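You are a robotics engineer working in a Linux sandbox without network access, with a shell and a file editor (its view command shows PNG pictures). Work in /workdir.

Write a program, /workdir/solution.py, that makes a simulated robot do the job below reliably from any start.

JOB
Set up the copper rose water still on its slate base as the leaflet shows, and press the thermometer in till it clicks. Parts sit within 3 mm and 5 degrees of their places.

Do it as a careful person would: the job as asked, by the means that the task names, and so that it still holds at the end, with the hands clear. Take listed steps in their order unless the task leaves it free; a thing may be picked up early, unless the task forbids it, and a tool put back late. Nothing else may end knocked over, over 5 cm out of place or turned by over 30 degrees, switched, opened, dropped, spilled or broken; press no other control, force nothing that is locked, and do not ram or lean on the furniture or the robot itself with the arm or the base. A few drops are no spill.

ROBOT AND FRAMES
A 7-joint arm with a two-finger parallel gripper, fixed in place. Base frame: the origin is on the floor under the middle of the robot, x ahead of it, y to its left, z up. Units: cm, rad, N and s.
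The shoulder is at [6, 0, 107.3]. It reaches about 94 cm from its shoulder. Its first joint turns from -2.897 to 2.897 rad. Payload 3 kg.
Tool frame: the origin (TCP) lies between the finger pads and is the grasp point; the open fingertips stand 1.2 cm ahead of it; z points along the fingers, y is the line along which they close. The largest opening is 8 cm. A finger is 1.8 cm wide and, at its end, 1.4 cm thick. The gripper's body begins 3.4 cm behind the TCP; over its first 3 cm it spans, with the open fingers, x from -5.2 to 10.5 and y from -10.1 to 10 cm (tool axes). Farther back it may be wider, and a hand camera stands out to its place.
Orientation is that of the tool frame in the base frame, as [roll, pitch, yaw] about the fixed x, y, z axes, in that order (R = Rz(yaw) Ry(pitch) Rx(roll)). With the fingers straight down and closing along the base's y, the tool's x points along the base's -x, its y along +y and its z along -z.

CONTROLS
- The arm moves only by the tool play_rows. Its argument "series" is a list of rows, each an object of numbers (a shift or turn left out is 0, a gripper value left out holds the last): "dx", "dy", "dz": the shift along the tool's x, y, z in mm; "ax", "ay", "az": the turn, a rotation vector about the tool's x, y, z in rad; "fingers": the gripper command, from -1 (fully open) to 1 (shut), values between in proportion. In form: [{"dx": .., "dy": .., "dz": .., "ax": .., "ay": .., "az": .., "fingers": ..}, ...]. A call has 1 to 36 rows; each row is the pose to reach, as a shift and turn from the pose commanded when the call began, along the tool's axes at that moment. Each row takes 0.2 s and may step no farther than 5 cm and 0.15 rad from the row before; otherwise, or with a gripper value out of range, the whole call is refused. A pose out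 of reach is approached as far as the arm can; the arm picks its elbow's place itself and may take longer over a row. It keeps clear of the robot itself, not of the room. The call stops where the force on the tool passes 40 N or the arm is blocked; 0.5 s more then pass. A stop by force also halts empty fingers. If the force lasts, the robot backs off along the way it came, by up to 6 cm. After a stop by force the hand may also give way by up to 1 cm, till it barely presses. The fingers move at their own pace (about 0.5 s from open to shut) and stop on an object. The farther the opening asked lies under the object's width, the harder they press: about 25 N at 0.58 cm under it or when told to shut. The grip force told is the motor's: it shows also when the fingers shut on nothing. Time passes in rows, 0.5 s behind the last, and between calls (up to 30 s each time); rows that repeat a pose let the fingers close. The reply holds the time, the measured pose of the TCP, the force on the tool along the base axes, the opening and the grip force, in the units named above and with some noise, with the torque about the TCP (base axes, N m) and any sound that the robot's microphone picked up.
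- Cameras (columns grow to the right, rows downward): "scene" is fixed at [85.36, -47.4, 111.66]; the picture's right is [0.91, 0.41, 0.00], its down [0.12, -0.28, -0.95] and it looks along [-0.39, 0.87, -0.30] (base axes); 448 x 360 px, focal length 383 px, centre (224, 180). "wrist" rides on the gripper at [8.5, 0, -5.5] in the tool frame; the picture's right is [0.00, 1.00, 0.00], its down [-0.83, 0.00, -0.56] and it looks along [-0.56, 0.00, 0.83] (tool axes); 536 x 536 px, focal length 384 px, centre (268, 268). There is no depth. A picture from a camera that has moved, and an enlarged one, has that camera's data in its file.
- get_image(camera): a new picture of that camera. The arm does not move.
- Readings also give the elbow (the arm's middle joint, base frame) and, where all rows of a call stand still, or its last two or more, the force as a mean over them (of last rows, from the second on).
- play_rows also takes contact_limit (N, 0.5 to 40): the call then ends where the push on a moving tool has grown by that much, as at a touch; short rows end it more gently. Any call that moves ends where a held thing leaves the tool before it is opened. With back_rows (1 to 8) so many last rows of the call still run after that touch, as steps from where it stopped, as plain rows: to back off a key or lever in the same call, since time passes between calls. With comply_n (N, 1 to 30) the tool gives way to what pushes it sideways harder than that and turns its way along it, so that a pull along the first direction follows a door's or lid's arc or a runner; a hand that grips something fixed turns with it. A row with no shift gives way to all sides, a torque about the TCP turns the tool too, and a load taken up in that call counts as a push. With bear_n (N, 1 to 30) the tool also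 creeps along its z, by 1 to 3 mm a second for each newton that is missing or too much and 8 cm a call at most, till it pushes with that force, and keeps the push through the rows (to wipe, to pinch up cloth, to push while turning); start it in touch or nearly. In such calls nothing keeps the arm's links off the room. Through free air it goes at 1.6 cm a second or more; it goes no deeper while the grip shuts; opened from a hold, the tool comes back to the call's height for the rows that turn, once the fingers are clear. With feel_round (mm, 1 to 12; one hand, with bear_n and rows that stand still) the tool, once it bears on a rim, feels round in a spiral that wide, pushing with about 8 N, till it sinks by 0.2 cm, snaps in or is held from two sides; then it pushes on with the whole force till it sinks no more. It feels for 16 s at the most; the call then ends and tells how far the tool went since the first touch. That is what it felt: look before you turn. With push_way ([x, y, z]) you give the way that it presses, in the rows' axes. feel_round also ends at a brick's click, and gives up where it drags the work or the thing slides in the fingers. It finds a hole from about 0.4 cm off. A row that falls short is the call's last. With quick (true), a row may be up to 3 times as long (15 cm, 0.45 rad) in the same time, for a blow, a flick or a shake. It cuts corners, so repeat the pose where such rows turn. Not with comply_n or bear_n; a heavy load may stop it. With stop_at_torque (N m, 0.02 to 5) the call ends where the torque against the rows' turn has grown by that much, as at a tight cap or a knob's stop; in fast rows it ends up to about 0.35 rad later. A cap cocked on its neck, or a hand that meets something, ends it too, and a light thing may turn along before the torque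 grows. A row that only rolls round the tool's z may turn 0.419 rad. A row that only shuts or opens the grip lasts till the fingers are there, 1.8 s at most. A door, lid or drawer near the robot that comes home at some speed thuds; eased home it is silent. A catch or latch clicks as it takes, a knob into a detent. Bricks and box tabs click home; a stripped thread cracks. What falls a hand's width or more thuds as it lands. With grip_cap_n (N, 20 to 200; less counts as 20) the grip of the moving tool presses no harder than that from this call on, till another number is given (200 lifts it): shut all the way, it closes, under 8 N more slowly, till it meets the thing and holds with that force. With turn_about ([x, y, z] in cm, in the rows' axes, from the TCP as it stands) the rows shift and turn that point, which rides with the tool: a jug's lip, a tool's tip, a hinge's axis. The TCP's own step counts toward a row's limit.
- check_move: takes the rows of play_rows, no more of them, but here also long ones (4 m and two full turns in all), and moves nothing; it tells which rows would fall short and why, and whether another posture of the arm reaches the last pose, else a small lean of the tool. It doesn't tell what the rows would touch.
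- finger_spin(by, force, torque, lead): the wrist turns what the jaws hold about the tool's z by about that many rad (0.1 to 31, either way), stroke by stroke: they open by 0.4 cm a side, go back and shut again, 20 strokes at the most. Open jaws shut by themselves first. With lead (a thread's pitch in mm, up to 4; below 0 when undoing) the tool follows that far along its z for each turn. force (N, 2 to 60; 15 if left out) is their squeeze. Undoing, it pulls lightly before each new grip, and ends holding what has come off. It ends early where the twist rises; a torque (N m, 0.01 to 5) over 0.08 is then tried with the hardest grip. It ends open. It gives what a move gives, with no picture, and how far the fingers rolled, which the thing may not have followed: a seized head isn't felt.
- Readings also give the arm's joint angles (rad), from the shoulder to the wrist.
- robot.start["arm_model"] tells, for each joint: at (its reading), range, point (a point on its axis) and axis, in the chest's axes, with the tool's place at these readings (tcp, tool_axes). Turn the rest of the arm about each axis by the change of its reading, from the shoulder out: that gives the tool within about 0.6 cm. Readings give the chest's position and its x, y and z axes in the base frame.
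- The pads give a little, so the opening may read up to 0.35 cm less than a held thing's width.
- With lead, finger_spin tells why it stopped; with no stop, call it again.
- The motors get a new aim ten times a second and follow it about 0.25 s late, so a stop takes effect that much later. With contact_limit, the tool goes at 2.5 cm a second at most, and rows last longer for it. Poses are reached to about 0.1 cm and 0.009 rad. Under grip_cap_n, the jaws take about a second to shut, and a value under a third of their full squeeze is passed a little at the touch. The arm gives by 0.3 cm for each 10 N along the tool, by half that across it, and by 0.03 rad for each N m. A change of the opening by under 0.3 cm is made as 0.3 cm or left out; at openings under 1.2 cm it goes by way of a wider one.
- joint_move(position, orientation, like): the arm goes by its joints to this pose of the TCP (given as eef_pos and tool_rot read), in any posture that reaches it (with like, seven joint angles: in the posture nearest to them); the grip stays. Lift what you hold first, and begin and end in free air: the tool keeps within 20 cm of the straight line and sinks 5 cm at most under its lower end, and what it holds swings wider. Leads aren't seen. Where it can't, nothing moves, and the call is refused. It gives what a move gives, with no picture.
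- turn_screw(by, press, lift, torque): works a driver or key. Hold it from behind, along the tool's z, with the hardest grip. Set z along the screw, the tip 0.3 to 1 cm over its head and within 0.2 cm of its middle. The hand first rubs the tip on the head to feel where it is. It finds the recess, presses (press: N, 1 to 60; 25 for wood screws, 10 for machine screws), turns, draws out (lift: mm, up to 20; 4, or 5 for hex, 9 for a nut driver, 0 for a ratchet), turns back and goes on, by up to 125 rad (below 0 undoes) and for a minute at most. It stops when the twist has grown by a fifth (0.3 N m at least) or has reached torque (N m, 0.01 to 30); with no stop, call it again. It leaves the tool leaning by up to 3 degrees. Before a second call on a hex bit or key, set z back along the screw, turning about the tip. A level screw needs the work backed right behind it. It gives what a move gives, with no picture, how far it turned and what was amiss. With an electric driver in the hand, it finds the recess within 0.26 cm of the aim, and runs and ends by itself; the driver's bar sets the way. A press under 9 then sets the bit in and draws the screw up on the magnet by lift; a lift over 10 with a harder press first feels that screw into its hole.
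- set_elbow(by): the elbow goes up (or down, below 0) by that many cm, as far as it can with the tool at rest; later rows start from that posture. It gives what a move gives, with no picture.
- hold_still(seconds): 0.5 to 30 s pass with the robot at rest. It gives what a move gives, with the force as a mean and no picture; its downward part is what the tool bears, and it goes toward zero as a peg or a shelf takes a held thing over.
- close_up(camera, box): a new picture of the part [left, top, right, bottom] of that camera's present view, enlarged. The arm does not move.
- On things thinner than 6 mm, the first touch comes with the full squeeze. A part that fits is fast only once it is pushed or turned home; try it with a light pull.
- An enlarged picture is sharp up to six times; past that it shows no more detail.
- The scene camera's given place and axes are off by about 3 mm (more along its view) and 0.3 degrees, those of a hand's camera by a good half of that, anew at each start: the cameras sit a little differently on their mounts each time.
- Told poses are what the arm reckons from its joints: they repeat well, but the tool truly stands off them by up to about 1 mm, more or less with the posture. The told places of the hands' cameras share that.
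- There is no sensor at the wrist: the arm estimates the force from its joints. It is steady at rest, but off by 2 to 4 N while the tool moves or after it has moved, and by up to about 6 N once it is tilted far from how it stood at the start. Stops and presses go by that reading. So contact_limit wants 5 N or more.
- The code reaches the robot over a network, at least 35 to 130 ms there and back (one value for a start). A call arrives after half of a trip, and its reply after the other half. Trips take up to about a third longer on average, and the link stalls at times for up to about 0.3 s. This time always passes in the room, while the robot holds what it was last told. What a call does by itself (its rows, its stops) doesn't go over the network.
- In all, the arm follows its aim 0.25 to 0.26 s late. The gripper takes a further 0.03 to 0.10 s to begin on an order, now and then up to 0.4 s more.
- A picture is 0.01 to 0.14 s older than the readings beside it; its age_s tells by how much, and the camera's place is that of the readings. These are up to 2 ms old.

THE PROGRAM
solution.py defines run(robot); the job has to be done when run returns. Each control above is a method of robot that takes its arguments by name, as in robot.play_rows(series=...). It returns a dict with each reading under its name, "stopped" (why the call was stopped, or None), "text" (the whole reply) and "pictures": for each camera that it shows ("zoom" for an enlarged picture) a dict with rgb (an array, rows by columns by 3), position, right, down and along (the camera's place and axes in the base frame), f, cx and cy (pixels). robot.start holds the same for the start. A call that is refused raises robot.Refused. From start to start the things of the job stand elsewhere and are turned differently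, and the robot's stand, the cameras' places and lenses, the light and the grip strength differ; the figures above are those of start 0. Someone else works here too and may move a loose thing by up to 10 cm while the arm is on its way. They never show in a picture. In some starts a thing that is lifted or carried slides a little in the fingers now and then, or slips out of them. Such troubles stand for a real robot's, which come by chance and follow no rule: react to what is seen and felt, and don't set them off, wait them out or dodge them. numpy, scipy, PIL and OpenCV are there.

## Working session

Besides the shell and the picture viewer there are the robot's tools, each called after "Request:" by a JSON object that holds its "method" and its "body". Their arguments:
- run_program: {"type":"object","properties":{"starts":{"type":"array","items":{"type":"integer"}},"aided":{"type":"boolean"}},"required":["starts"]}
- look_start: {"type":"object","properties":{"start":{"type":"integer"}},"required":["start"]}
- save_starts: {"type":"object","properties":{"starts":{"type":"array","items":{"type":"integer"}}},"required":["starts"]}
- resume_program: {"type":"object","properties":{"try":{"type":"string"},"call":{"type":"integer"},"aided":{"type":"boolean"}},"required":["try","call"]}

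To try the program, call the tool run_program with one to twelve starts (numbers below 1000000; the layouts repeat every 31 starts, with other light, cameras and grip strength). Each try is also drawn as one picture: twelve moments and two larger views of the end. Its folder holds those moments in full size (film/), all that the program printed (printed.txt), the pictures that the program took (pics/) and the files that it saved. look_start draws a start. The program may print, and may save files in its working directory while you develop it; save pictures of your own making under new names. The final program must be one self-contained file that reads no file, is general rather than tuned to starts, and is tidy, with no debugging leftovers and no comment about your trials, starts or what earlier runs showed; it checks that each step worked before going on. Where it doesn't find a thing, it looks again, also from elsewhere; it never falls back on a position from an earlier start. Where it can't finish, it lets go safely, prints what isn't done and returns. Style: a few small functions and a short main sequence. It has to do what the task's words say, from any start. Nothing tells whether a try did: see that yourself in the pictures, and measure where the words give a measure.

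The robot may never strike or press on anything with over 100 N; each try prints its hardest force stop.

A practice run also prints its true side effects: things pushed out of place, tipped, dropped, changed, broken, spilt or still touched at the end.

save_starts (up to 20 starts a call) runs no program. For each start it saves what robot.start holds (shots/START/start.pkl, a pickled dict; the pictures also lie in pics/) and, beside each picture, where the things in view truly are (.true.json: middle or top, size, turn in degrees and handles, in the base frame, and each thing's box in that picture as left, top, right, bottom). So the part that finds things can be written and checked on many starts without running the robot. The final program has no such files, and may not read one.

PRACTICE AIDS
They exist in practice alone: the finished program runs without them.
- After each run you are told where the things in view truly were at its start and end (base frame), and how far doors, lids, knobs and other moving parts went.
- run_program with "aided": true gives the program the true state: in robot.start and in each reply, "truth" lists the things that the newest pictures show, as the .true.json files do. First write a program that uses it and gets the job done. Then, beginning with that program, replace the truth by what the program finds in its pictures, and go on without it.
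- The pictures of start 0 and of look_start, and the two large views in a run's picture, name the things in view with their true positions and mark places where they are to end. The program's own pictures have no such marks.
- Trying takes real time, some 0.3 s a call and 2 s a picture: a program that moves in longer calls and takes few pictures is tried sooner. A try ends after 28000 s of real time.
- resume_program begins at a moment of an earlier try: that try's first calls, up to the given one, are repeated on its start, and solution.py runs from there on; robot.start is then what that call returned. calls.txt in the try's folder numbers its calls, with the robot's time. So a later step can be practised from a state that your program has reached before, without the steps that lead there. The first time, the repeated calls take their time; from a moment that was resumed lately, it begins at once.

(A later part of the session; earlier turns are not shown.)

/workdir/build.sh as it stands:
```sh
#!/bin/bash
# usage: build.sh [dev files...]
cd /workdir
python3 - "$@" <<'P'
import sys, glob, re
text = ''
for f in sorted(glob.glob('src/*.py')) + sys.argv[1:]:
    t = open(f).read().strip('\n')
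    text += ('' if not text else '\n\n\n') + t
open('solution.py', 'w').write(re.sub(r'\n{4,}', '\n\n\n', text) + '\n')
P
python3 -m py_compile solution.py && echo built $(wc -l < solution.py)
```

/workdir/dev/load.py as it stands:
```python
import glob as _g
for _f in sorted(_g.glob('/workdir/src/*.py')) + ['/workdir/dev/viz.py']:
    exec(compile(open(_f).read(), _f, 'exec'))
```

```bash
cd /workdir && cat src/50_find.py
```

```text
# --------------------------------------------------------------------------------- finding things

SURE, LIKELY, POSSIBLE, PRESENT = 0.44, 0.33, 0.24, 0.2       # scores of a fit
ENOUGH = {"pipe": 0.2, "wick": 0.3}       # the parts with few clear edges score less
EASIEST_FIRST = ("pipe", "ring", "boiler", "lid", "helmet", "pot", "column", "tripod", "bottle", "funnel", "coil",
                 "burner", "basket", "sieve", "thermometer", "wick")


def tiles(centre, radius):
    """Points 10 cm apart that cover the table's top up to radius from centre."""
    line = np.arange(-np.ceil(radius / 10 - 0.5), radius / 10 + 0.5) * 10
    return grid(centre[0] + line, centre[1] + line, [TABLE])


def play(name, frame, shift):
    """The six nudges that are open to a part that rests at frame."""
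    if lean_of(frame) > 0.3:
        return np.array([shift, shift, shift, 0.2 * shift, 0.2 * shift, 0.2 * shift * (name in TURNS)])
    return np.array([shift, shift, 0.05, 0.015, 0.015, 0.15 * shift * (name in TURNS)])


def find_slate(hand, bench):
    """Looks round for the slate, then from four sides at it, which also calibrates the camera."""
    start = bearing(hand.tool[:3, 3])
    for side in start + np.array([0, 0.7, -0.7, 1.3, -1.3, 0.35, -0.35, 1.0, -1.0]):
        spot = apply(pose(SHOULDER * [1, 1, 0], (0, 0, np.clip(side, -2.2, 2.2))), (56, 0, TABLE))
        frames = [pose((x, y, SLATE_TOP)) for x, y, _ in tiles(spot, 25)]
        rings, score = search([look_at(hand, bench, spot, 44)], [lathe(body.profile) for body in SLATE[:2]], frames, level(5))
        if score > 0.5:
            turns = [rings @ pose(turn=(0, 0, angle)) @ pose((TOWER, 0, 0)) for angle in np.arange(0, 2 * np.pi, 0.02)]
            slate, score = search([look_at(hand, bench, rings[:3, 3], 42)], SLATE[2:], turns, level(0.2))
            if score > 0.4:
                break
    else:
        raise Trouble("the slate is nowhere to be seen")
    bench.poses["slate"] = pose((*slate[:2, 3], SLATE_TOP), (0, 0, yaw_of(slate)))
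    bench.poses["leaflet"] = bench.poses["slate"] @ pose((0, 12, -1.8))
    pictures = [look_at(hand, bench, slate[:3, 3], 33, roll, 0) for roll in (-1.5, 3.1, 1.5, 0)]
    bench.poses["slate"], hand.mount = calibrate(pictures, SLATE, bench.poses["slate"])


def free_room(bench, but):
    """A function that tells how far points are, seen from above, from the table's edge and the known things."""
    taken = cKDTree(np.vstack([apply(place, SKINS[name][::3])[:, :2] for name, place in bench.poses.items() if name != but]))

    def room(points, most=1.0):
        x, y, _ = apply(inv(bench.poses["slate"]), points).T
        return np.min([65 - np.abs(x), y + 25.5, 38 - y, taken.query(points[:, :2], distance_upper_bound=most)[0].clip(0, most)], 0)
    return room


def find_upright(pictures, bench, name):
    """The best fit of a part that stands on the table or waits in its holder."""
    shape, slate, room, found = SHAPES[name], bench.poses["slate"], free_room(bench, name), []
    frames = [pose(spot) for spot in tiles(slate[:3, 3], 65)]
    if name == "tripod":
        ring, score = search(pictures, shape[:1], frames, level(5), room=room)
        found.append(search(pictures, shape, [ring @ pose(turn=(0, 0, a)) for a in np.arange(0, 2.1, 0.07) if score], level(0.4)))
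    elif name != "pipe":
        found.append(search(pictures, shape, frames, level(5), room=room))
    if name in HOLDERS:
        found.append(search(pictures, shape, [slate @ pose(HOLDERS[name])], level(0.3)))
    return best_of(found)


def pipe_poses(points, random):
    """Poses of the pipe that have two of the points on its bar and a third on a leg."""
    a, b, c = random.normal(random.choice(points, (3, 30000)), 0.05)
    x = unit(b - a)
    bend = a + x * np.sum((c - a) * x, 1, keepdims=True)
    z = unit(bend - c)
    return np.insert(np.dstack([x, np.cross(z, x), z, bend - TOWER * x - PIPE_BAR * z]), 3, [0, 0, 0, 1], 1)


def find_pipe(pictures, others, spot):
    """The best fit of the pipe near spot, however it lies: it runs along as much thin copper as can be."""
    maps, random = [picture.thin_copper() for picture in pictures], np.random.default_rng(0)

    def copper(points):
        return np.array([sample(image, picture.pixels(points)) for picture, image in zip(pictures, maps)])

    def likeliest(frames):
        lines = PIPE_LINE @ frames[:, :3, :3].transpose(0, 2, 1) + frames[:, None, :3, 3]
        lengths = np.linalg.norm([np.gradient(picture.pixels(lines), axis=1) for picture in pictures], axis=3)
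        return frames[np.sum(copper(lines) * np.minimum(lengths, 7) * (lines[..., 2] > TABLE), (0, 2)).argmax()]

    points = spot + random.uniform([-15, -15, 0.3], [15, 15, 11], (700, 700, 3))
    best = likeliest(pipe_poses(points.reshape(-1, 3)[np.argsort(-copper(points).sum(0).ravel())[:500]], random))
    for width in (0.4, 0.25, 0.15, 0.1, 0.05):
        best = likeliest(np.array([nudged(best, step) for step in random.normal(0, width, (1500, 6)) * [1, 1, 1, .2, .1, .1]]))
    return best_of(fit(pictures, SHAPES["pipe"], frame, [.15, .3, .15, .06, .02, .02], others)
                   for frame in (best, best @ pose(turn=np.pi * UP)))


def find_tumbled(pictures, bench, name, spot):
    """The best fit of a part near spot: standing or lying there, or else leaning on something."""
    shape, others = SHAPES[name], bench.near(pose(spot), name)
    if name == "pipe":
        return find_pipe(pictures, others, spot)
    step = 0.45 / np.linalg.norm(SKINS[name] - middle_of(shape), axis=1).max()

    def best(tilts, rises):
        frames = []
        for tilt in tilts:
            count = 2 * np.pi / step * (1 if name in TURNS else abs(np.sin(tilt[1])))
            frames += turned(resting(name, pose(turn=tilt), spot), int(count) + 1, spot)
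        frame, score = search(pictures, shape, frames, level(3, rises), [.3, .3, .3, .1, .1, .1 * (name in TURNS)], None, others, 2)
        if score > PRESENT / 2:
            frame, score = best_of([(frame, score), fit(pictures, shape, frame, play(name, frame, 0.4), others)])
            score *= min(2.5 * share_shown(pictures, shape, frame, others), 1)
        return frame, score - 0.04 * np.any(tilts) - 0.04 * any(rises)

    found = best_of(best([tilt], [0]) for tilt in rests(name))
    if found[1] < LIKELY and bench.gauge(name, table=-np.inf)(np.r_[spot, 0][None])[0] < 5:
        tilts = rests(name) if name in TURNS else grid([0], np.arange(0, np.pi, step), [0])
        found = best_of([found, best(tilts, np.arange(0, 3.1, 0.6))])
    return found


def strays(pictures, bench):
    """Spots on the table where the pictures show sharp detail that is no known thing: the plainest first."""
    slate, xs, ys = bench.poses["slate"], np.arange(-63.5, 63.5, 0.25), np.arange(-23.3, 42, 0.25)
    spots, sums = apply(slate, grid(xs, ys, [TABLE - SLATE_TOP])), np.zeros((len(ys), len(xs), 2))
    known = np.vstack([apply(place, SKINS[name]) for name, place in bench.poses.items()])
    known = known[np.any(np.abs(apply(inv(slate), known) + UP) > [13.8, 6.1, 1.05], 1)]       # all but the slate's top
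    for picture in pictures:
        free = picture.clear_of(known, 1.7 * picture.focal / (picture.camera[2, 3] - TABLE))
        smooth = cv2.GaussianBlur(picture.rgb, (0, 0), 1.5)
        sharp = np.linalg.norm(picture.rgb - smooth, axis=2) > 2.1 + 0.017 * smooth.mean(2)
        seen = (in_view(picture, spots) & in_view(picture, spots + 2 * UP)).reshape(len(ys), -1, 1)
        sums += seen * sample(np.dstack([sharp * free, free]), picture.pixels(spots).reshape(len(ys), -1, 2))
    sharp, free = cv2.GaussianBlur(sums, (0, 0), 5).reshape(-1, 2).T
    merit, found = sharp / (free + 0.5), []
    while len(found) < 4 and merit.max() > 0.08:
        found.append(spots[merit.argmax()])
        merit[np.linalg.norm(spots - found[-1], axis=1) < 4] = 0
    return found


def close_looks(hand, bench, spot):
    """Pictures of a spot from three sides and from above, without the edges of the things that are known."""
    pictures = [look_at(hand, bench, spot + 2 * UP, 28, *view) for view in ((-1.1, 0), (0.1, -0.45), (0.1, 0), (1.3, 0))]
    for picture in pictures:
        for shape, frame in bench.near(pose(spot), None) + [(SLATE, bench.poses["slate"])]:
            picture.forget(apply(frame, outline(picture, shape, frame, bench.near(frame, None))[0]))
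    return pictures


def hunt(hand, bench, names, spots):
    """Looks closely at one spot after the other, until these parts are found."""
    fits = []
    for spot in spots:
        if wanted := [name for name in names if name not in bench.poses]:
            pictures = close_looks(hand, bench, spot)
            name, frame, score = max(((name, *find_tumbled(pictures, bench, name, spot)) for name in wanted), key=lambda found: found[2])
            fits.append((name, frame, score))
            if score > SURE:
                bench.poses[name] = frame
    for name, frame, score in sorted(fits, key=lambda found: -found[2]):
        if score > POSSIBLE:
            bench.poses.setdefault(name, frame)


def find_leaflet(pictures, bench, guess):
    turns = [guess @ pose(turn=(0, 0, angle)) for angle in np.arange(-0.4, 0.41, 0.025)]
    bench.poses["leaflet"], _ = search(pictures, LEAFLET, turns, level(14))


def survey(hand, bench):
    """Looks over the whole table for the leaflet and for every part whose place is not known."""
    slate = bench.poses["slate"]
    for xs, ys, distance in (((-39, -13, 13, 39), (-14, 12), 40), ((-46, -23, 0, 23, 46), (-18, 1, 20), 33)):
        if bench.missing():
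            spots = [(x, y, 0) for k, y in enumerate(ys) for x in xs[::(-1) ** k]]
            pictures = [look_at(hand, bench, spot, distance) for spot in apply(slate, spots)]
            find_leaflet(pictures, bench, slate @ pose((0, 24, -1.8)))
            for needed in (SURE, LIKELY):
                for name in sorted(bench.missing(), key=EASIEST_FIRST.index):
                    frame, score = find_upright(pictures, bench, name)
                    if score > min(needed, ENOUGH.get(name, 1)):
                        bench.poses[name] = frame
            hunt(hand, bench, bench.missing(), strays(pictures, bench))


def find_again(hand, bench, name):
    """Looks for a part round about where it was last, in its holder, on its seat, and then over the whole table."""
    if name in bench.poses:
        last = apply(bench.poses.pop(name), middle_of(SHAPES[name]))
        below = np.r_[last[:2], TABLE]
        spots = [below, *strays([look_at(hand, bench, below, 38, roll) for roll in (-0.7, 0.7)], bench)]
        if name in HOLDERS:
            spots.append(apply(bench.poses["slate"], HOLDERS[name]))
        if KIT[name].on in ("slate", *bench.done):
            spots.append(seat_of(bench, name)[:3, 3])
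        hunt(hand, bench, [name], sorted(spots, key=lambda spot: np.linalg.norm(spot - last)))
    if name not in bench.poses:
        survey(hand, bench)
    if name not in bench.poses:
        raise Trouble("it is nowhere to be seen")


def gone(picture, bench, name):
    """Whether the picture shows a part's place without the part."""
    shape, frame = SHAPES[name], bench.poses[name]
    others = bench.near(frame, name)
    shown = share_shown([picture], shape, frame, others) > 0.7
    return shown and refine([picture], shape, frame, play(name, frame, 0.2), others)[1] < PRESENT


def look_over(hand, bench, name):
    """Makes sure that a part and the loose parts round it are where they are thought to be."""
    if name not in bench.poses:
        find_again(hand, bench, name)
    spot = apply(bench.poses[name], middle_of(SHAPES[name]))
    picture = look_at(hand, bench, spot, 34)
    for other in [other for other in bench.loose(spot, 22) if gone(picture, bench, other)]:
        find_again(hand, bench, other)


def review(hand, bench):
    """Takes the uppermost parts of the still off the list of those done, if they have been knocked away."""
    for left in (True, False):
        for name in [name for name in reversed(bench.done) if (name in LEFT) == left]:
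            if not gone(look_at(hand, bench, apply(bench.poses[name], middle_of(SHAPES[name])), 30), bench, name):
                break
            bench.done.remove(name)
```

```bash
cd /workdir && cat src/20_vision.py; cat dev/p4.py; cat dev/x4.py; cat dev/ures.py
```

```text
# ----------------------------------------------------------------------------------------- seeing


class Picture:
    """A picture of the hand camera, with the tool's pose and opening at that moment."""

    def __init__(self, data, tool, opening, mount):
        self.told = np.eye(4)
        self.told[:3] = np.column_stack([data[k] for k in ("right", "down", "along", "position")])
        self.camera = self.told @ mount
        self.tool, self.opening = tool, opening
        self.focal, self.centre = data["f"], np.array([data["cx"], data["cy"]]) - 0.5
        self.rgb = cv2.GaussianBlur(np.float32(data["rgb"]), (0, 0), 0.8)
        self.maps = {}

    def pixels(self, points):
        local = (points - self.camera[:3, 3]) @ self.camera[:3, :3]
        return self.centre + self.focal * local[..., :2] / np.maximum(local[..., 2:], 1.0)

    def covers(self, pixels, border=4):
        return np.all((pixels > border) & (pixels < np.array(self.rgb.shape[1::-1]) - border), -1)

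    def scale(self, point):
        """Pixels per cm at this point."""
        return self.focal / max((point - self.camera[:3, 3]) @ self.camera[:3, 2], 1.0)

    def edges(self, blur=0):
        """Per pixel, the edge's doubled direction as a vector, of length near 1 on a clear edge."""
        if not self.maps:
            gx, gy = (cv2.Sobel(self.rgb, -1, *d, scale=1 / 8) for d in ((1, 0), (0, 1)))
            xx, yy, xy = (gx * gx).sum(2), (gy * gy).sum(2), (gx * gy).sum(2)
            floor = (0.6 + 0.012 * self.rgb.mean(2)) ** 2 + 0.4 * cv2.GaussianBlur(xx + yy, (0, 0), 2.5)
            self.maps[0] = np.dstack([xx - yy, 2 * xy]) / (xx + yy + floor)[..., None]
        if blur not in self.maps:
            self.maps[blur] = cv2.GaussianBlur(self.maps[0], (0, 0), blur)
        return self.maps[blur]

    def thin_copper(self):
        """Per pixel, how much redder it is than what lies a finger's width to its sides."""
        redness = np.log((self.rgb[..., 0] + 10) / (self.rgb[..., 1] + 10))
        return np.sqrt(cv2.morphologyEx(cv2.GaussianBlur(redness, (0, 0), 2.5), cv2.MORPH_TOPHAT, np.ones((27, 27))))

    def forget(self, points):
        """Takes the edges at these points out of the picture."""
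        self.maps = {0: self.edges() * self.clear_of(points, 5)[..., None]}

    def clear_of(self, points, width):
        """A mask of the pixels outside squares of this width round the points."""
        clear, pixels = np.ones(self.rgb.shape[:2], np.float32), self.pixels(points)
        clear[tuple(np.int32(pixels[self.covers(pixels, 1)] + 0.5).T[::-1])] = 0
        return cv2.erode(clear, np.ones((int(width) | 1,) * 2))


def sample(image, pixels):
    return cv2.remap(image, np.float32(pixels), None, cv2.INTER_LINEAR)


def lathe_edges(body, eye):
    """Points, tangents and outward normals of a lathe's creases and silhouette, as seen from eye."""
    eye = apply(inv(body.frame), eye)
    r, z = body.profile.T
    slope = unit(np.diff(body.profile, axis=0))
    nr, nz = slope[:, 1], -slope[:, 0]
    away, towards = np.hypot(*eye[:2]) + 1e-9, np.arctan2(eye[1], eye[0])
    lead = nz * (eye[2] - z[:-1]) - nr * r[:-1]
    rows = []
    for k in np.flatnonzero((r > 0) & (body.drawn == "all")):
        angle = np.linspace(0, 2 * np.pi, int(16 + 10 * r[k]), endpoint=False) + k
        before, after = max(k - 1, 0), min(k, len(slope) - 1)
        if before != after and slope[before] @ slope[after] > 0.79:
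            facing = [nr[j] * away * np.cos(angle - towards) + lead[j] > 0 for j in (before, after)]
            angle = angle[facing[0] != facing[1]]
        normal = unit(np.array([nr[before] + nr[after], nz[before] + nz[after]]))
        rows += [(a, r[k], z[k], 0, 1, 0, *normal) for a in angle]
    for k in np.flatnonzero(np.abs(lead) < np.abs(nr) * away):
        spread = np.arccos(-lead[k] / (nr[k] * away))
        count = int(np.hypot(r[k + 1] - r[k], z[k + 1] - z[k]) / 0.3)
        for share in (np.arange(count) + 0.5) / max(count, 1):
            place = body.profile[k] + share * (body.profile[k + 1] - body.profile[k])
            rows += [(towards + s * spread, *place, slope[k, 0], 0, slope[k, 1], nr[k], nz[k]) for s in (-1, 1)]
    angle, r, z, out, around, up, nr, nz = np.reshape(rows, (-1, 8)).T
    c, s = np.cos(angle), np.sin(angle)
    turn = body.frame[:3, :3].T
    return (apply(body.frame, np.c_[r * c, r * s, z]), np.c_[out * c - around * s, out * s + around * c, up] @ turn,
            np.c_[nr * c, nr * s, nz] @ turn)


def behind_lathe(body, points, eye):
    """Which of the points this lathe hides from eye."""
    points, eye = apply(inv(body.frame), points), apply(inv(body.frame), eye)
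    ray = eye - points
    rise = np.where(np.abs(ray[:, 2:]) < 1e-4, 1e-4, ray[:, 2:])
    (r, z), (dr, dz) = body.profile[:-1].T, np.diff(body.profile, axis=0).T
    first, more = (z - points[:, 2:]) / rise, dz / rise
    x, y = points[:, :1] + first * ray[:, :1], points[:, 1:2] + first * ray[:, 1:2]
    dx, dy = more * ray[:, :1], more * ray[:, 1:2]
    a, b, c = dx * dx + dy * dy - dr * dr + 1e-12, x * dx + y * dy - r * dr, x * x + y * y - r * r
    square = b * b - a * c
    share = (np.multiply.outer([-1, 1], np.sqrt(np.abs(square))) - b) / a
    way = first + share * more
    return ((square > 0) & (share >= 0) & (share <= 1) & (way > 0) & (way < 1)).any((0, 2))


FINGER_BOXES = np.array([[[-1.0, 0.0, -0.7], [1.0, 1.5, 1.3]], [[-1.1, 0.7, -1.5], [1.1, 2.1, -0.5]],
                         [[-1.2, 1.1, -3.5], [1.2, 2.8, -1.3]]])


def behind_fingers(picture, points):
    """Which of the points (base frame) the fingers hide."""
    points, eye = apply(inv(picture.tool), points), apply(inv(picture.tool), picture.camera[:3, 3])
    hidden = np.zeros(len(points), bool)
    for side in ([1, 1, 1], [1, -1, 1]):
        for box in (FINGER_BOXES + [0, picture.opening / 2 - 0.05, 0]) * side:
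            way = (box[:, None] - points) / (eye - points + 1e-9)
            hidden |= np.maximum(way.min(0).max(1), 0) < way.max(0).min(1)
    return hidden


def in_view(picture, points):
    return picture.covers(picture.pixels(points)) & ~behind_fingers(picture, points)


def outline(picture, shape, frame, others=(), cropped=True):
    """The edge points (own frame) of a shape at this pose that the picture shows, and their normals there.

    others are (shape, pose) pairs that may stand in the way.
    """
    eye = apply(inv(frame), picture.camera[:3, 3])
    points, tangents, normals = map(np.vstack, zip(*[lathe_edges(b, eye) for b in shape if b.drawn]))
    lifted = apply(frame, points + 0.03 * normals)
    shown = in_view(picture, lifted) | (not cropped)
    for bodies, place in ((shape, frame), *others):
        local, eye = apply(inv(place), lifted), apply(inv(place), picture.camera[:3, 3])
        for body in bodies:
            shown[shown] = ~behind_lathe(body, local[shown], eye)
    points, tangents = points[shown], tangents[shown]
    along = unit(picture.pixels(apply(frame, points + 0.01 * tangents)) - picture.pixels(apply(frame, points)))
    return points, along[:, ::-1] * [1, -1]


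def share_shown(pictures, shape, frame, others):
    return np.mean([len(outline(picture, shape, frame, others)[0]) / len(outline(picture, shape, frame, cropped=False)[0])
                    for picture in pictures])


def agreement(picture, frame, points, normals, steps, blur=0):
    """For each nudge of the pose and each point of the outline, how well it lies on an edge (-1 to 1)."""
    if not len(points):
        return np.zeros((len(steps), 0))
    turned = points @ Rotation.from_rotvec(steps[:, 3:]).as_matrix().transpose(0, 2, 1) if steps[:, 3:].any() else points
    found = sample(picture.edges(blur), picture.pixels(apply(frame, turned + steps[:, None, :3])))
    nx, ny = normals.T
    return found[..., 0] * np.float32(nx * nx - ny * ny) + found[..., 1] * np.float32(2 * nx * ny)


def misfit(picture, frame, points, normals, reach):
    """For each outline point: the way to the nearest edge (px), its weight, and its change per cm of shift."""
    places = apply(frame, points)
    pixels = picture.pixels(places)
    offsets = np.arange(-2 * reach - 2, 2 * reach + 2.1) / 2
    strip = sample(picture.rgb, pixels[:, None] + offsets[:, None] * normals[:, None])
    strength = np.linalg.norm(strip[:, 2:] - strip[:, :-2], axis=2)
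    left, middle, right = strength[:, :-2], strength[:, 1:-1], strength[:, 2:]
    merit = ((middle > left) & (middle >= right)) * np.sqrt(middle) * np.exp(-(offsets[2:-2] / reach) ** 2)
    best = np.arange(len(points)), merit.argmax(1)
    left, middle, right = left[best], middle[best], right[best]
    way = offsets[2:-2][best[1]] + 0.25 * (left - right) / np.minimum(left + right - 2 * middle, -1e-6)
    floor = 1.2 + 0.02 * strip.mean((1, 2))
    weight = (merit[best] > 0) * middle ** 4 / (middle ** 4 + floor ** 4)
    change = np.stack([((picture.pixels(places + 0.01 * e) - pixels) * normals).sum(1) / 0.01 for e in np.eye(3)], 1)
    return np.clip(way, -reach, reach), weight / (1 + (3 * way / reach) ** 2), change


def leverage(frame, places, change):
    """The change of each misfit with a nudge of frame that carries these places (base frame) along."""
    return np.c_[change @ frame[:3, :3], np.cross(places - frame[:3, 3], change) @ frame[:3, :3]]


def score_of(pictures, outlines, frame):
    """How well the outlines lie on edges. A match that holds in one direction only, as along a straight edge, counts little."""
    rows = [(agreement(picture, frame, points, normals, np.zeros((1, 6)))[0], normals @ picture.camera[:3, :2].T)
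            for picture, (points, normals) in zip(pictures, outlines)]
    matches, ways = map(np.concatenate, zip(*rows))
    mean = matches.sum() / max(len(matches), 30)
    weakest = eigh((ways.T * matches) @ ways + 3 * mean * np.eye(3), ways.T @ ways + 3 * np.eye(3))[0][0]
    return min(mean, 2 * weakest)


def refine(pictures, shape, frame, spread, others=()):
    """The pose that fits best near frame, and its score. spread is the play of each of the six nudges."""
    total = np.zeros(6)
    for reach in (4, 3, 2, 2):
        normal, pull = np.eye(6), -total
        outlines = [outline(picture, shape, frame, others) for picture in pictures]
        for picture, (points, normals) in zip(pictures, outlines):
            if len(points):
                way, weight, change = misfit(picture, frame, points, normals, reach)
                rows = leverage(frame, apply(frame, points), change) * spread
                normal, pull = normal + 0.3 * (rows.T * weight) @ rows, pull + 0.3 * (rows.T * weight) @ way
        step = np.linalg.solve(normal, pull)
        frame, total = nudged(frame, step * spread), total + step
    return frame, score_of(pictures, outlines, frame)


def fit(pictures, shape, frame, spread, others=(), starts=3):
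    """Searches within +-spread (six nudges) of frame. Returns the best pose and its score."""
    spread, random = np.array(spread, float), np.random.default_rng(0)
    outlines = [outline(picture, shape, frame, others) for picture in pictures]
    outlines = [(p[::len(p) // 200 + 1], n[::len(p) // 200 + 1]) for p, n in outlines]
    scale = max(picture.scale(frame[:3, 3]) for picture in pictures)
    size = max(np.linalg.norm(apply(b.frame, np.insert(b.profile, 1, 0, 1)), axis=1).max() for b in shape)
    pixels = scale * np.array([1, 1, 1, size, size, size])
    steps, width = random.uniform(-1, 1, (3000, 6)) * spread, spread
    for _ in range(4):
        cell = np.prod(np.maximum(2 * width * pixels / 3, 1)) / 3000
        grain = 3 * max(cell, 1) ** (1 / max(np.sum(width * pixels > 1.5), 1))
        blur = 0 if grain < 3.5 else int(grain / 2 + 0.5)
        scores = sum(agreement(picture, frame, p, n, steps, blur).sum(1) for picture, (p, n) in zip(pictures, outlines))
        leaders = []
        while len(leaders) < (starts if blur == 0 else 12) and scores.max() > -np.inf:
            leaders.append(steps[scores.argmax()])
            scores[np.abs((steps - leaders[-1]) * pixels).max(1) < grain] = -np.inf
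        if blur == 0:
            break
        width = np.minimum(spread, 1.2 * grain / pixels)
        steps = np.clip(np.repeat(leaders, 400, 0) + random.uniform(-1, 1, (400 * len(leaders), 6)) * width, -spread, spread)
    return best_of(refine(pictures, shape, nudged(frame, step), spread, others) for step in leaders[:starts])


def search(pictures, shape, frames, shifts, spread=(.3, .3, .03, .01, .01, .05), room=None, others=(), blur=1.3):
    """The best fit (pose, score) of a shape among these shifts of any of the frames.

    room tells for points how far they are from where the shape's middle can't be.
    """
    middle, peaks = middle_of(shape), []
    for frame in frames:
        kept = shifts[room(apply(frame, middle) + shifts) > 0.8] if room else shifts
        steps, total, count = np.c_[kept @ frame[:3, :3], 0 * kept], np.zeros(len(kept)), np.zeros(len(kept))
        for picture in pictures:
            seen = in_view(picture, apply(frame, middle) + kept)
            if seen.any():
                points, normals = outline(picture, shape, frame, cropped=False)
                chosen = np.random.default_rng(0).permutation(len(points))[:70]
                total[seen] += agreement(picture, frame, points[chosen], normals[chosen], steps[seen], blur).mean(1)
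                count += seen
        if count.any():
            merit = total / (count + 0.5)
            peaks.append((merit.max(), nudged(frame, steps[merit.argmax()])))
    peaks = sorted(peaks, key=lambda peak: -peak[0])[:8 + len(peaks) // 100]
    return best_of(refine(pictures, shape, frame, np.array(spread), others) for _, frame in peaks)


def level(reach, rises=(0,)):
    """Shifts to search: sideways by up to reach, at each of the rises."""
    return grid(*[np.linspace(-reach, reach, int(reach / 0.18) + 2)] * 2, rises)


def best_of(results):
    return max(results, key=lambda result: result[1], default=(None, 0))


def calibrate(pictures, shape, frame):
    """Pictures of one upright shape from several sides tell its pose and how the camera sits on its mount."""
    spread, normal, pull = np.array([1, 1, .02, 0, 0, .05, .2, .2, .2, .004, .004, .004]), np.eye(12), np.zeros(12)
    for picture in pictures:
        seen, _ = fit([picture], shape, frame, [.7, .7, .5, .005, .005, .015], starts=6)
        points, normals = outline(picture, shape, seen)
        way, weight, change = misfit(picture, seen, points, normals, 2)
        places = apply(frame, points)
        way += ((picture.pixels(apply(seen, points)) - picture.pixels(places)) * normals).sum(1)
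        rows = np.c_[leverage(frame, places, change), -leverage(picture.camera, places, change)] * spread
        normal, pull = normal + 0.1 * (rows.T * weight) @ rows, pull + 0.1 * (rows.T * weight) @ way
    step = np.linalg.solve(normal, pull) * spread
    return nudged(frame, step[:6]), nudged(np.eye(4), step[6:])

"""planner on upside-down parts and the lying pipe"""
exec(open('/workdir/dev/p3.py').read().split("if __name__")[0])
def settle(name, seat):
    leans = np.linspace(0, np.pi, 91); r, z = np.vstack([b.profile for b in SHAPES[name]]).T - [[0], [SKINS[name][:, 2].mean()]]
    h = np.r_[np.inf, (np.outer(np.sin(leans), r) - np.outer(np.cos(leans), z)).max(1), np.inf]; k = 1 + int(round(lean_of(seat) / np.pi * 90))
    while (j := k - 1 + h[k - 1:k + 2].argmin()) != k: k = j
    return leans[k - 1]
def set_aside(hand, b, name, grip, seats):
    c, seat = best_seat(name, seats, grip, b.gauge(name)); out.append('%s->%.0f(h%.1f t%.0f c%.0f)' % (name, np.degrees(lean_of(seat)), grip.hold.height, 180 - np.degrees(lean_of(grip.part)), c + awkwardness(name, b.poses[name], grip, b.gauge(name))))
    if name not in TURNS and lean_of(seat) > 0.01: seat = resting(name, tipped(seat, settle(name, seat)), np.r_[apply(seat, middle_of(SHAPES[name]))[:2], TABLE])
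    b.poses[name] = seat
F, poses, mount = pickle.load(open('dev/pipe113.pkl', 'rb'))
def bench_upto(name):
    b = Bench(); b.poses = {k: poses[k] for k in ('slate', 'leaflet')}
    for n in KIT:
        if n == name: break
        b.poses[n] = seat_of(b, n); b.done.append(n)
    return b
S = poses['slate']
if __name__ == '__main__':
  for a in sys.argv[1:]:
    t = time.time()
    if a == 'pipe':
        b = bench_upto('pipe'); b.poses['pipe'] = S @ pose((-4.7, -6.67, -0.38), (1.654, -0.035, 0.03)); print(solve(b, 'pipe'), '%.0fs' % (time.time() - t), flush=True); continue
    name, lean = a.split(':')
    for xy in ((21, -9), (-25, 5)):
        t = time.time(); b = bench_upto(name); b.poses[name] = resting(name, pose(turn=(0, np.radians(float(lean)), 0)), apply(S, (*xy, -1.8)))
        print(a, xy, solve(b, name), '%.0fs' % (time.time() - t), flush=True)
def body(robot):
    hand, bench = restore(robot)
    find_again(hand, bench, next(n for n in KIT if n not in bench.done))
    assemble(hand, bench, 6)
def run(robot): traced(robot, body)
"""ures.py run x y upto name:px,py,pz ...  -> dev/_state.py for an unaided run"""
exec(open('/workdir/dev/un.py').read())
import sys
P, b, mount = ubench(sys.argv[1], tuple(map(float, sys.argv[2:4])), upto=sys.argv[4])
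for a in sys.argv[5:]:
    n, p = a.split(':'); b.poses[n] = pose(eval(p), (0, 0, -np.pi / 4))
open('dev/_state.py', 'w').write('''def restore(robot):
    robot.start.setdefault("pictures", {})
    if "wrist" not in robot.start["pictures"]: robot.start["pictures"]["wrist"] = robot.get_image(camera="wrist")["pictures"]["wrist"]
    hand, bench = Hand(robot), Bench()
    bench.poses = {k: np.array(v) for k, v in %r.items()}
    bench.done, hand.mount = %r, np.array(%r)
    HAND[:] = [hand]; hand.look()
    return hand, bench
''' % ({k: v.tolist() for k, v in b.poses.items()}, b.done, mount.tolist()))
```

```bash
cd /workdir && cat dev/p3.py; cat dev/ed.py; cat dev/mkdrop.py; cat dev/x3.py; cat runs/031_start113/note.txt | cut -c1-170 | head -70
```

```text
"""planner on logged hard cases"""
exec(open('/workdir/dev/load.py').read())
import sys
def cases():
    for d in sorted(glob.glob('runs/022*')):
        for name, poses in pickle.load(open(d + '/drops.pkl', 'rb')):
            if lean_of(poses[name]) > 0.1: yield d[5:], name, poses
    for d, name in (('021_start26', 'tripod'), ('021_start25', 'basket'), ('021_start2', 'bottle'), ('021_start7', 'bottle'), ('021_start6', 'pot'), ('021_start10', 'wick')):
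        L = pickle.load(open('runs/%s/log.pkl' % d, 'rb'))
        e = [e for e in L if 'done' in e and list(KIT).index(name) == len(e['done']) and (name == 'basket' or lean_of(e['poses'][name]) > 0.1)][0]
        yield d, name, e['poses']
def set_aside(hand, b, name, grip, seats):
    c, seat = best_seat(name, seats, grip, b.gauge(name)); out.append('%s->%.0f(h%.1f t%.0f c%.0f)' % (name, np.degrees(lean_of(seat)), grip.hold.height, 180 - np.degrees(lean_of(grip.part)), c + awkwardness(name, b.poses[name], grip, b.gauge(name))))
    if lean_of(seat) < 1.5: seat = resting(name, tipped(seat, 0), np.r_[seat[:2, 3], TABLE])
    b.poses[name] = seat
def shift_leaflet(hand, b, name):
    out.append('leaflet'); b.leaflet_shifted = True; L = b.poses['leaflet']; side = np.sign(apply(inv(L), b.poses[name][:3, 3])[0])
    b.poses['leaflet'] = L @ pose((-side * 15, 0, 0), (0, 0, side * 0.11)) @ pose((side * 15, 0, 0))
def solve(b, name):
    global out; out = []
    for _ in range(5):
        if g := choose_grip(b, name, seats_of(b, name), KIT[name].holds[:1]): return out + ['direct t%.0f' % (180 - np.degrees(lean_of(g.part)))]
        try: make_way(None, b, name)
        except Trouble: break
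    return out + ['FAIL']
if __name__ == '__main__':
  for i, (d, name, poses) in enumerate(cases()):
    if i % 2 != int(sys.argv[1]): continue
    b = Bench(); b.poses = {k: v for k, v in poses.items() if v[2, 3] > 1}; t = time.time()
    for n in KIT:
        if n == name: break
        b.poses[n] = seat_of(b, n); b.done.append(n)
    print(d, name, 'lean %.0f' % np.degrees(lean_of(b.poses[name])), apply(inv(b.poses['slate']), b.poses[name][:3, 3]).round(1), solve(b, name), '%.0fs' % (time.time() - t), flush=True)
"""tiny edit helper: sub(file, old, new), between(file, a, b, new)"""
import glob
def path(k): return glob.glob('/workdir/src/%s*' % k)[0] if '/' not in k else '/workdir/' + k
def sub(k, old, new, n=1):
    s = open(path(k)).read(); assert s.count(old) >= 1, (k, old); assert n != 1 or s.count(old) == 1, (k, old, s.count(old))
    open(path(k), 'w').write(s.replace(old, new))
def cut(k, a, b, new):
    s = open(path(k)).read(); i = s.index(a); j = s.index(b, i + 1) if b else len(s)
    open(path(k), 'w').write(s[:i] + new + s[j:])
"""mkdrop.py start:part,part ... -> dev/_drop.py, which lets these parts fall once in mid-carry (to practise recovery)"""
import sys, pickle
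D = {}
for a in sys.argv[1:]:
    s, p = a.split(':'); S = pickle.load(open('/workdir/shots/%d/start.pkl' % (int(s) % 31), 'rb'))
    D[tuple(S['eef_pos'])] = p.split(',')
open('/workdir/dev/_drop.py', 'w').write('DROPS = %r\n' % D + '''
@wrap
def w_carry(f, hand, bench, seats, depth):
    k = min(DROPS, key=lambda k: np.abs(np.subtract(k, hand.robot.start['eef_pos'])).max())
    if np.abs(np.subtract(k, hand.robot.start['eef_pos'])).max() > 0.3 or hand.held not in DROPS[k]: return f(hand, bench, seats, depth)
    DROPS[k].remove(hand.held)
    seat = best_seat(hand.held, seats, hand.grip, bench.gauge(hand.held))[1]
    balls = np.vstack([hand_balls(hand.opening), np.insert(apply(hand.grip.part, SKINS[hand.held][::13]), 3, 0.3, 1)])
    way = route(hand.aim, raised(seat, depth + 2.5) @ inv(hand.grip.part), balls, bench.gauge(hand.held))
    n = max(int(len(way) * np.random.uniform(.25, .75)), 2)
    steps = inv(hand.aim) @ np.array(way[:n][:36])
    rows = [dict(zip(("dx", "dy", "dz", "ax", "ay", "az"), map(float, [*(10 * s[:3, 3]), *turn_of(s)]))) for s in steps]
    rows[-1]['fingers'] = rows[-2]['fingers'] = -1.0
    hand.note(hand.robot.play_rows(series=rows)); hand.note(hand.robot.play_rows(series=[dict(fingers=1.0)] * 8))
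    say(' DROP from', (hand.tool @ hand.grip.part)[:3, 3].round(1))
    raise Trouble('dropped on purpose')
''')
print(D)
def body(robot):
    hand, bench = Hand(robot), Bench(); HAND[:] = [hand]
    find_slate(hand, bench); survey(hand, bench); rng = np.random.default_rng(int(abs(hand.tool[0, 3]) * 1000)); out = []
    for name in ['tripod', 'bottle', 'basket', 'lid', 'pot', 'thermometer', 'wick', 'funnel', 'coil', 'pipe']:
        try:
            look_over(hand, bench, name); say(name, '#%d' % len(robot.log))
            if lean_of(bench.poses[name]) > 0.2: continue
            grip = choose_grip(bench, name, [raised(bench.poses[name], 5)], KIT[name].holds[:1])
            if grip is None: continue
            grasp(hand, bench, name, grip); h = rng.uniform(2, 9); first = bench.poses[name]
            hand.go(raised(hand.aim, h), 0.7)
            hand.held = None; hand.set_jaws(hand.opening + 0.5); hand.set_jaws(hand.opening); hand.go(within_reach(raised(hand.tool, 8)), 1)
            find_again(hand, bench, name); x = tr(hand, name)
            say(' RESULT', name, 'h%.1f' % h, 'moved %.1f' % np.linalg.norm((bench.poses[name] - first)[:2, 3]), err(hand, name, bench.poses[name]))
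            out.append((name, dict(bench.poses)))
        except Trouble as t:
            say(' FAILED', name, t); free_hand(hand, bench)
            if name not in bench.poses: bench.poses[name] = pose((0, 0, 0))
    pickle.dump(out, open('drops.pkl', 'wb'))
def run(robot): traced(robot, body)
 HUNT#14 pipe [40.5 32.1 74.6] 0.25 e[ 0.11  0.01 -0.14] t95/99.9 2s
 HUNT#22 pipe [40.5 32.  74. ] 0.25 e[ 0.12  0.06 -0.35] t95/98.5 2s
 HUNT#30 pipe [38.5 30.4 74. ] 0.31 e[ 0.03 -0.04 -0.1 ] t95/97.2 1s
 HUNT#38 pipe [44.7 31.3 74. ] 0.28 e[ 0.02  0.02 -0.2 ] t95/96.4 2s
 HUNT#46 pipe [35.7 33.3 74. ] 0.29 e[ 0.02 -0.03 -0.07] t95/97.4 2s
 HUNT#54 pipe [32.2 40.4 74. ] 0.24 e[ 0.04  0.04 -0.02] t95/96.0 2s
 HUNT#63 pipe [48.1 39.3 96.4] -0.02 e[ 6.01  7.67 15.61] t95/83.0 2s
pipe #63 t690/448
 plan lean 97->0 none 1s
 plan lean 97->90 tilt 90 hold 3.3 pick 1.9 seat 0.3 3s
 ASIDE pipe
 see#67 0.42 d[ 0.1   0.01 -0.33] e[ 0.07  0.01 -0.25] t95/94.5
 grip#73 w0.97 d[ 0.03  0.01 -0.02][-0.01 -0.02 -0.02] e[-0.14  0.4   1.74] t98/95.5
 grip#75 w0.97 d[-0.    0.02  0.03][-0.   -0.02 -0.02] e[0.35 0.31 1.74] t93/91.0
 lower#77 h-0.05 
 HUNT#92 pipe [ 9.9 60.5 74. ] 0.40 e[ 0.06  0.03 -0.02] t91/90.9 1s
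 HUNT#100 pipe [ 7.7 60.4 74. ] 0.39 e[ 0.06  0.02 -0.01] t91/90.5 2s
 HUNT#108 pipe [ 9.8 53.3 74. ] 0.37 e[ 0.06  0.03 -0.01] t91/91.3 1s
 HUNT#117 pipe [ 8.8 67.8 74. ] 0.42 e[ 0.04  0.02 -0.08] t91/91.1 1s
 HUNT#125 pipe [13.8 52.8 74. ] 0.38 e[0.07 0.04 0.01] t91/91.4 1s
 HUNT#134 pipe [40.5 32.1 74.6] 0.05 e[ 37.3  -26.2    8.56] t91/34.6 2s
 HUNT#142 pipe [48.1 39.3 96.4] 0.05 e[ 33.24 -17.51  15.93] t91/82.0 2s
pipe #142 t857/567
 plan lean 91->0 none 1s
 plan lean 91->90 tilt 50 hold 7.5 pick 1.9 seat 1.1 1s
 ASIDE pipe
 see#147 0.54 d[0.02 0.02 0.04] e[ 0.06  0.04 -0.02] t91/90.9
 grip#153 w1.47 d[-0.03  0.01 -0.05][ 0. -0. -0.] e[ 0.04  0.01 -0.05] t91/90.7
 grip#155 w1.47 d[ 0.03  0.01 -0.  ][ 0.   -0.01  0.  ] e[ 0.08 -0.02 -0.08] t90/89.7
 lower#157 h0.11 touch
 HUNT#172 pipe [10.  60.7 74. ] 0.40 e[ 0.02 -0.03 -0.04] t91/91.0 1s
 HUNT#181 pipe [ 8.  61.1 74. ] 0.40 e[ 0.03 -0.02 -0.02] t91/91.0 1s
 HUNT#191 pipe [ 8.2 53.9 74. ] 0.40 e[ 0.04 -0.01 -0.03] t91/90.6 1s
 HUNT#200 pipe [11.4 68.  74. ] 0.41 e[ 0.   -0.02 -0.04] t91/91.1 1s
 HUNT#208 pipe [11.9 52.3 74. ] 0.40 e[ 0.03 -0.   -0.03] t91/90.6 1s
 HUNT#217 pipe [40.5 32.1 74.6] 0.06 e[ 40.1  -25.27   2.84] t91/155.6 2s
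 HUNT#225 pipe [48.1 39.3 96.4] 0.05 e[ 33.2  -17.64  15.79] t91/85.8 2s
pipe #225 t1026/680
 plan lean 91->0 none 1s
 plan lean 91->90 tilt 50 hold 7.5 pick 1.7 seat 1.1 1s
 ASIDE pipe
 see#230 0.55 d[0.03 0.01 0.  ] e[ 0.03 -0.02  0.03] t91/90.1
 grip#236 w1.47 d[0.05 0.02 0.03][ 0.  0. -0.] e[0.12 0.03 0.03] t91/90.3
 grip#238 w1.47 d[-0.04 -0.02  0.03][0.01 0.   0.01] e[ 0.12 -0.05  0.01] t90/90.0
 lower#240 h0.10 touch
 HUNT#254 pipe [10.  60.6 74. ] 0.40 e[ 0.07  0.05 -0.05] t91/91.1 1s
 HUNT#262 pipe [ 8.  61.1 74. ] 0.40 e[ 0.08  0.03 -0.03] t91/90.8 1s
 HUNT#270 pipe [ 7.1 57.  74. ] 0.40 e[ 0.09  0.03 -0.02] t91/90.8 1s
 HUNT#278 pipe [ 8.7 53.3 74. ] 0.39 e[ 0.08  0.04 -0.01] t91/91.0 1s
 HUNT#287 pipe [11.4 68.  74. ] 0.42 e[ 0.05  0.04 -0.03] t91/90.9 1s
 HUNT#296 pipe [40.5 32.1 74.6] -0.01 e[ 38.15 -26.09   1.62] t91/126.0 2s
 HUNT#304 pipe [48.1 39.3 96.4] -0.00 e[ 32.29 -17.64  16.75] t91/95.3 2s
pipe #304 t1193/787
 plan lean 91->0 none 1s
 plan lean 91->90 tilt 50 hold 3.4 pick 2.9 seat 2.1 1s
 ASIDE pipe
 see#309 0.54 d[0.03 0.02 0.06] e[0.08 0.06 0.  ] t91/91.3
 grip#315 w1.61 d[-0.02  0.01  0.01][ 0.   -0.01  0.  ] e[ 0.03 -0.03 -0.03] t91/90.6
 grip#317 w1.61 d[ 0.03 -0.04 -0.04][-0.    0.01 -0.  ] e[0.01 0.07 0.02] t90/90.3
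 lower#319 h0.23 
 HUNT#334 pipe [10.  60.7 74. ] 0.41 e[ 0.02  0.03 -0.02] t91/90.6 2s
 HUNT#343 pipe [ 8.  61.1 74. ] 0.39 e[ 0.03  0.03 -0.04] t91/91.6 1s
 HUNT#352 pipe [ 8.6 65.2 74. ] 0.42 e[ 0.    0.03 -0.02] t91/90.9 1s
 HUNT#360 pipe [ 8.  53.7 74. ] 0.39 e[ 0.03  0.04 -0.03] t91/90.7 1s
 HUNT#368 pipe [11.4 68.  74. ] 0.41 e[ 0.    0.04 -0.07] t91/90.9 1s
 HUNT#377 pipe [40.5 32.1 74.6] 0.03 e[ 37.24 -25.41   8.82] t91/41.7 2s
 HUNT#385 pipe [48.1 39.3 96.4] -0.01 e[ 32.83 -17.55  15.62] t91/91.9 2s
pipe #385 t1363/893
 plan lean 91->0 none 1s
 plan lean 91->90 tilt 50 hold 7.5 pick 1.6 seat 1.1 1s
```

```bash
cd /workdir && python3 dev/ures.py 026_start120 37.3 43.0 thermometer thermometer:53.8,24.8,74 && ./build.sh dev/log.py dev/e7.py dev/_state.py dev/x4.py
```

```text
built 1468
```

Request:
{"method": "resume_program", "body": {"try": "026_start120", "call": 468, "aided": true}}

```text
start 120: the program ran to its end; ended at 1411 s after 166 calls; force stops 0; side effects: none; picture: runs/032_start120/film.png
truly, at the start (base frame, cm): spirit burner middle [19.6, 28.7, 75.6], turned -102.0 degrees; wick holder middle [22.5, 34.5, 77.7], turned -45.0 degrees; stove ring middle [15.4, 57.2, 77.3], turned -43.0 degrees; copper boiler middle [25.4, 64.7, 77.8], turned -45.0 degrees; sieve plate middle [16.5, 44.8, 74.9], turned 144.0 degrees; copper column middle [23.4, 81.9, 77.1], turned -94.0 degrees; petal basket middle [9.1, 49.0, 76.8], turned 180.0 degrees; copper helmet middle [6.9, 63.6, 77.1], turned 143.0 degrees; rose water bottle middle [42.3, 16.1, 77.4], turned 16.0 degrees; steel funnel middle [32.2, 16.5, 76.0], turned -75.0 degrees; tripod middle [68.3, 26.1, 80.2], turned 13.0 degrees; cooler pot middle [53.2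, 5.1, 77.9], turned 154.0 degrees; cooling coil middle [28.1, 24.3, 79.7], turned -78.0 degrees; cooler lid middle [60.2, 15.4, 75.1], turned 161.0 degrees; swan neck pipe middle [29.9, 35.6, 78.5], turned -45.0 degrees; dial thermometer middle [53.8, 24.8, 75.3], turned 115.0 degrees
truly, at the end (base frame, cm): stove ring middle [32.1, 48.3, 79.1], turned -58.0 degrees; copper boiler middle [32.1, 48.4, 85.4], turned -61.0 degrees; copper column middle [32.1, 48.3, 91.3], turned 130.0 degrees; copper helmet middle [32.1, 48.3, 96.5], turned -166.0 degrees; rose water bottle middle [43.0, 37.3, 79.2], turned -25.0 degrees; steel funnel middle [43.1, 37.3, 83.1], turned 31.0 degrees; tripod middle [42.6, 37.5, 82.0], turned 75.0 degrees; cooler pot middle [43.1, 37.4, 91.1], turned -145.0 degrees; cooling coil middle [43.1, 37.4, 91.9], turned -79.0 degrees; cooler lid middle [60.2, 15.4, 75.1], turned 161.0 degrees; swan neck pipe middle [37.6, 42.9, 100.2], turned -45.0 degrees; dial thermometer middle [37.6, 42.9, 104.4], turned -154.0 degrees; slate base middle [37.3, 43.0, 75.5], turned -45.0 degrees; leaflet middle [53.4, 67.1, 87.3], turned -56.0 degrees
thermometer: it is not where it was
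calls 166 time 743
```

```bash
cd /workdir && cat runs/032_start120/note.txt | cut -c1-170 | head -70; cat runs/026_start120/printed.txt; ls runs/026_start120 runs/032_start120; grep -n . runs/026_start120/calls.txt | sed -n '395,470p' | cut -c1-200
```

```text
 HUNT#14 thermometer [53.8 24.8 74. ] 0.56 e[ 0.02  0.04 -0.11] t0/1.3 2s
thermometer #14 t1056/383
 plan lean 1->0 tilt 0 hold 1.9 pick 2.9 seat 0.0 0s
 see#18 0.02 d[-0.05 -0.06  0.01] e[ 7.88  2.68 -0.2 ] t179/1.7
 TROUBLE#18 None
 HUNT#32 thermometer [53.8 24.8 74. ] 0.00 e[10.2  -0.26 -0.05] t179/0.2 1s
 HUNT#40 thermometer [46.  22.3 74. ] 0.55 e[-0.01 -0.02 -0.21] t179/179.2 2s
 UNDONE {'pipe'}
pipe #46 t1119/421
 HUNT#60 pipe [37.5 42.8 96.4] -0.09 e[12.58  2.42 16.82] t0/65.5 2s
 HUNT#68 pipe [37.5 42.8 74. ] 0.48 e[ 0.01  0.   -0.06] t0/0.6 2s
 plan lean 1->0 tilt 0 hold 7.5 pick 0.0 seat 0.0 0s
 see#70 0.58 d[-0.06 -0.02 -0.02] e[-0.03  0.03 -0.08] t0/0.2
 grip#76 w1.52 d[-0.03  0.04 -0.01][ 0.  0. -0.] e[-0.07  0.1   7.95] t0/0.3
 grip#78 w1.52 d[0.01 0.02 0.04][ 0.    0.01 -0.04] e[ 7.56  7.25 25.41] t0/0.4
 lower#80 h0.02 
 see#83 0.58 d[-0.02 -0.02 -0.08] e[ 7.61  7.25 21.64] t0/0.7
thermometer #83 t1194/475
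 plan lean 179->0 none 1s
 plan lean 179->0 none 4s
 plan lean 179->90 none 4s
 plan lean 179->103 tilt 130 hold 1.5 pick 6.7 seat 0.6 1s
 ASIDE thermometer
 see#87 0.62 d[-0.07  0.1   0.11] e[-0.07  0.07 -0.11] t179/179.0
 grip#93 w2.86 d[-0.08  0.08  0.03][-0.02  0.01  0.01] e[-0.06  0.09 -0.07] t180/179.5
 grip#96 w2.86 d[0.04 0.   0.06][ 0.01  0.02 -0.01] e[-0.07 -0.02 -0.07] t104/104.3
 lower#98 h0.10 touch
 HUNT#113 thermometer [ 2.1 61.1 74. ] 0.35 e[ 0.02  0.01 -0.11] t90/90.4 2s
 HUNT#123 thermometer [ 2.5 61.1 74. ] 0.35 e[ 0.01 -0.   -0.13] t90/90.1 2s
 HUNT#132 thermometer [ 37.5  42.9 103. ] 0.08 e[ 34.9  -19.95  28.59] t90/48.5 13s
 HUNT#141 thermometer [48.7 11.9 75.9] 0.19 e[ 45.69 -49.22   1.41] t90/50.6 12s
thermometer #141 t1337/594
 plan lean 90->0 tilt 50 hold 1.9 pick 2.0 seat 1.1 0s
 see#146 0.47 d[ 0.05 -0.09  0.22] e[ 0.06 -0.1   0.08] t90/90.4
 grip#152 w2.88 d[ 0.05  0.09 -0.01][-0.02 -0.01 -0.03] e[-0.   -0.06  0.1 ] t90/89.6
 grip#154 w2.88 d[ 0.05 -0.03 -0.  ][0.01 0.   0.01] e[-0.04 -0.05 -0.07] t1/0.3
 lower#157 h0.89 touch
 press [ 0.06 -0.07  0.89] F2; {'b': 10, 'f': 3}[-0.01  0.02  0.36] F10; [-0.    0.02  0.36] F8; {'b': 10}[0.02 0.01 0.36] F10; {'b': 17}[ 0.04  0.01 -0.06] F11 SNAP; [ 0
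 see#166 0.67 d[-0.04  0.04  0.02] e[-0.12  0.03 -0.05] t0/0.4
helmet: it slipped out of the fingers
bottle: it does not sit in its place
thermometer: it is not where it was
thermometer: there is no way to grip it
thermometer: there is no way to grip it
thermometer: there is no way to grip it
thermometer: there is no way to grip it
thermometer: there is no way to grip it
thermometer: there is no way to grip it
Stopped: the thermometer could not be fitted. Not fitted: thermometer
runs/026_start120:
calls.txt
film
film.png
pics
printed.txt
solution.py

runs/032_start120:
calls.txt
film
film.png
log.pkl
note.txt
pics
printed.txt
solution.py
395:395 907.2 s play_rows
396:396 907.3 s close_up
397:397 908.8 s play_rows
398:398 910.6 s play_rows
399:399 911.8 s play_rows
400:400 913.8 s play_rows
401:401 915.0 s play_rows
402:402 915.1 s close_up
403:403 919.4 s play_rows
404:404 919.4 s close_up
405:405 921.6 s play_rows
406:406 924.2 s play_rows
407:407 925.2 s play_rows
408:408 927.2 s play_rows
409:409 927.2 s close_up
410:410 930.0 s play_rows
411:411 930.1 s get_image
412:412 935.6 s play_rows
413:413 935.6 s close_up
414:414 937.1 s play_rows
415:415 939.1 s play_rows
416:416 940.3 s play_rows
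417:417 942.3 s play_rows
418:418 943.5 s play_rows
419:419 943.6 s close_up
420:420 947.5 s play_rows
421:421 947.5 s close_up
422:422 949.6 s play_rows
423:423 955.4 s play_rows
424:424 958.4 s play_rows
425:425 959.2 s play_rows
426:426 961.2 s play_rows
427:427 961.3 s close_up
428:428 965.0 s play_rows
429:429 965.1 s get_image
430:430 971.1 s play_rows
431:431 971.1 s close_up
432:432 972.7 s play_rows
433:433 974.7 s play_rows
434:434 976.1 s play_rows
435:435 978.0 s play_rows
436:436 979.3 s play_rows
437:437 979.4 s close_up
438:438 983.6 s play_rows
439:439 983.7 s close_up
440:440 985.8 s play_rows
441:441 988.0 s play_rows
442:442 991.0 s play_rows
443:443 992.1 s play_rows
444:444 994.1 s play_rows
445:445 994.2 s close_up
446:446 996.5 s play_rows
447:447 996.5 s get_image
448:448 1002.0 s play_rows
449:449 1002.1 s close_up
450:450 1003.7 s play_rows
451:451 1005.5 s play_rows
452:452 1006.9 s play_rows
453:453 1008.9 s play_rows
454:454 1010.2 s play_rows
455:455 1010.3 s close_up
456:456 1013.6 s play_rows
457:457 1013.7 s close_up
458:458 1015.9 s play_rows
459:459 1018.9 s play_rows
460:460 1019.9 s play_rows
461:461 1021.9 s play_rows
462:462 1021.9 s close_up
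463:463 1028.7 s play_rows
464:464 1028.9 s get_image
465:465 1034.8 s play_rows
466:466 1034.9 s close_up
467:467 1036.0 s play_rows
468:468 1037.9 s play_rows
469:469 1040.4 s play_rows
470:470 1040.5 s get_image
```

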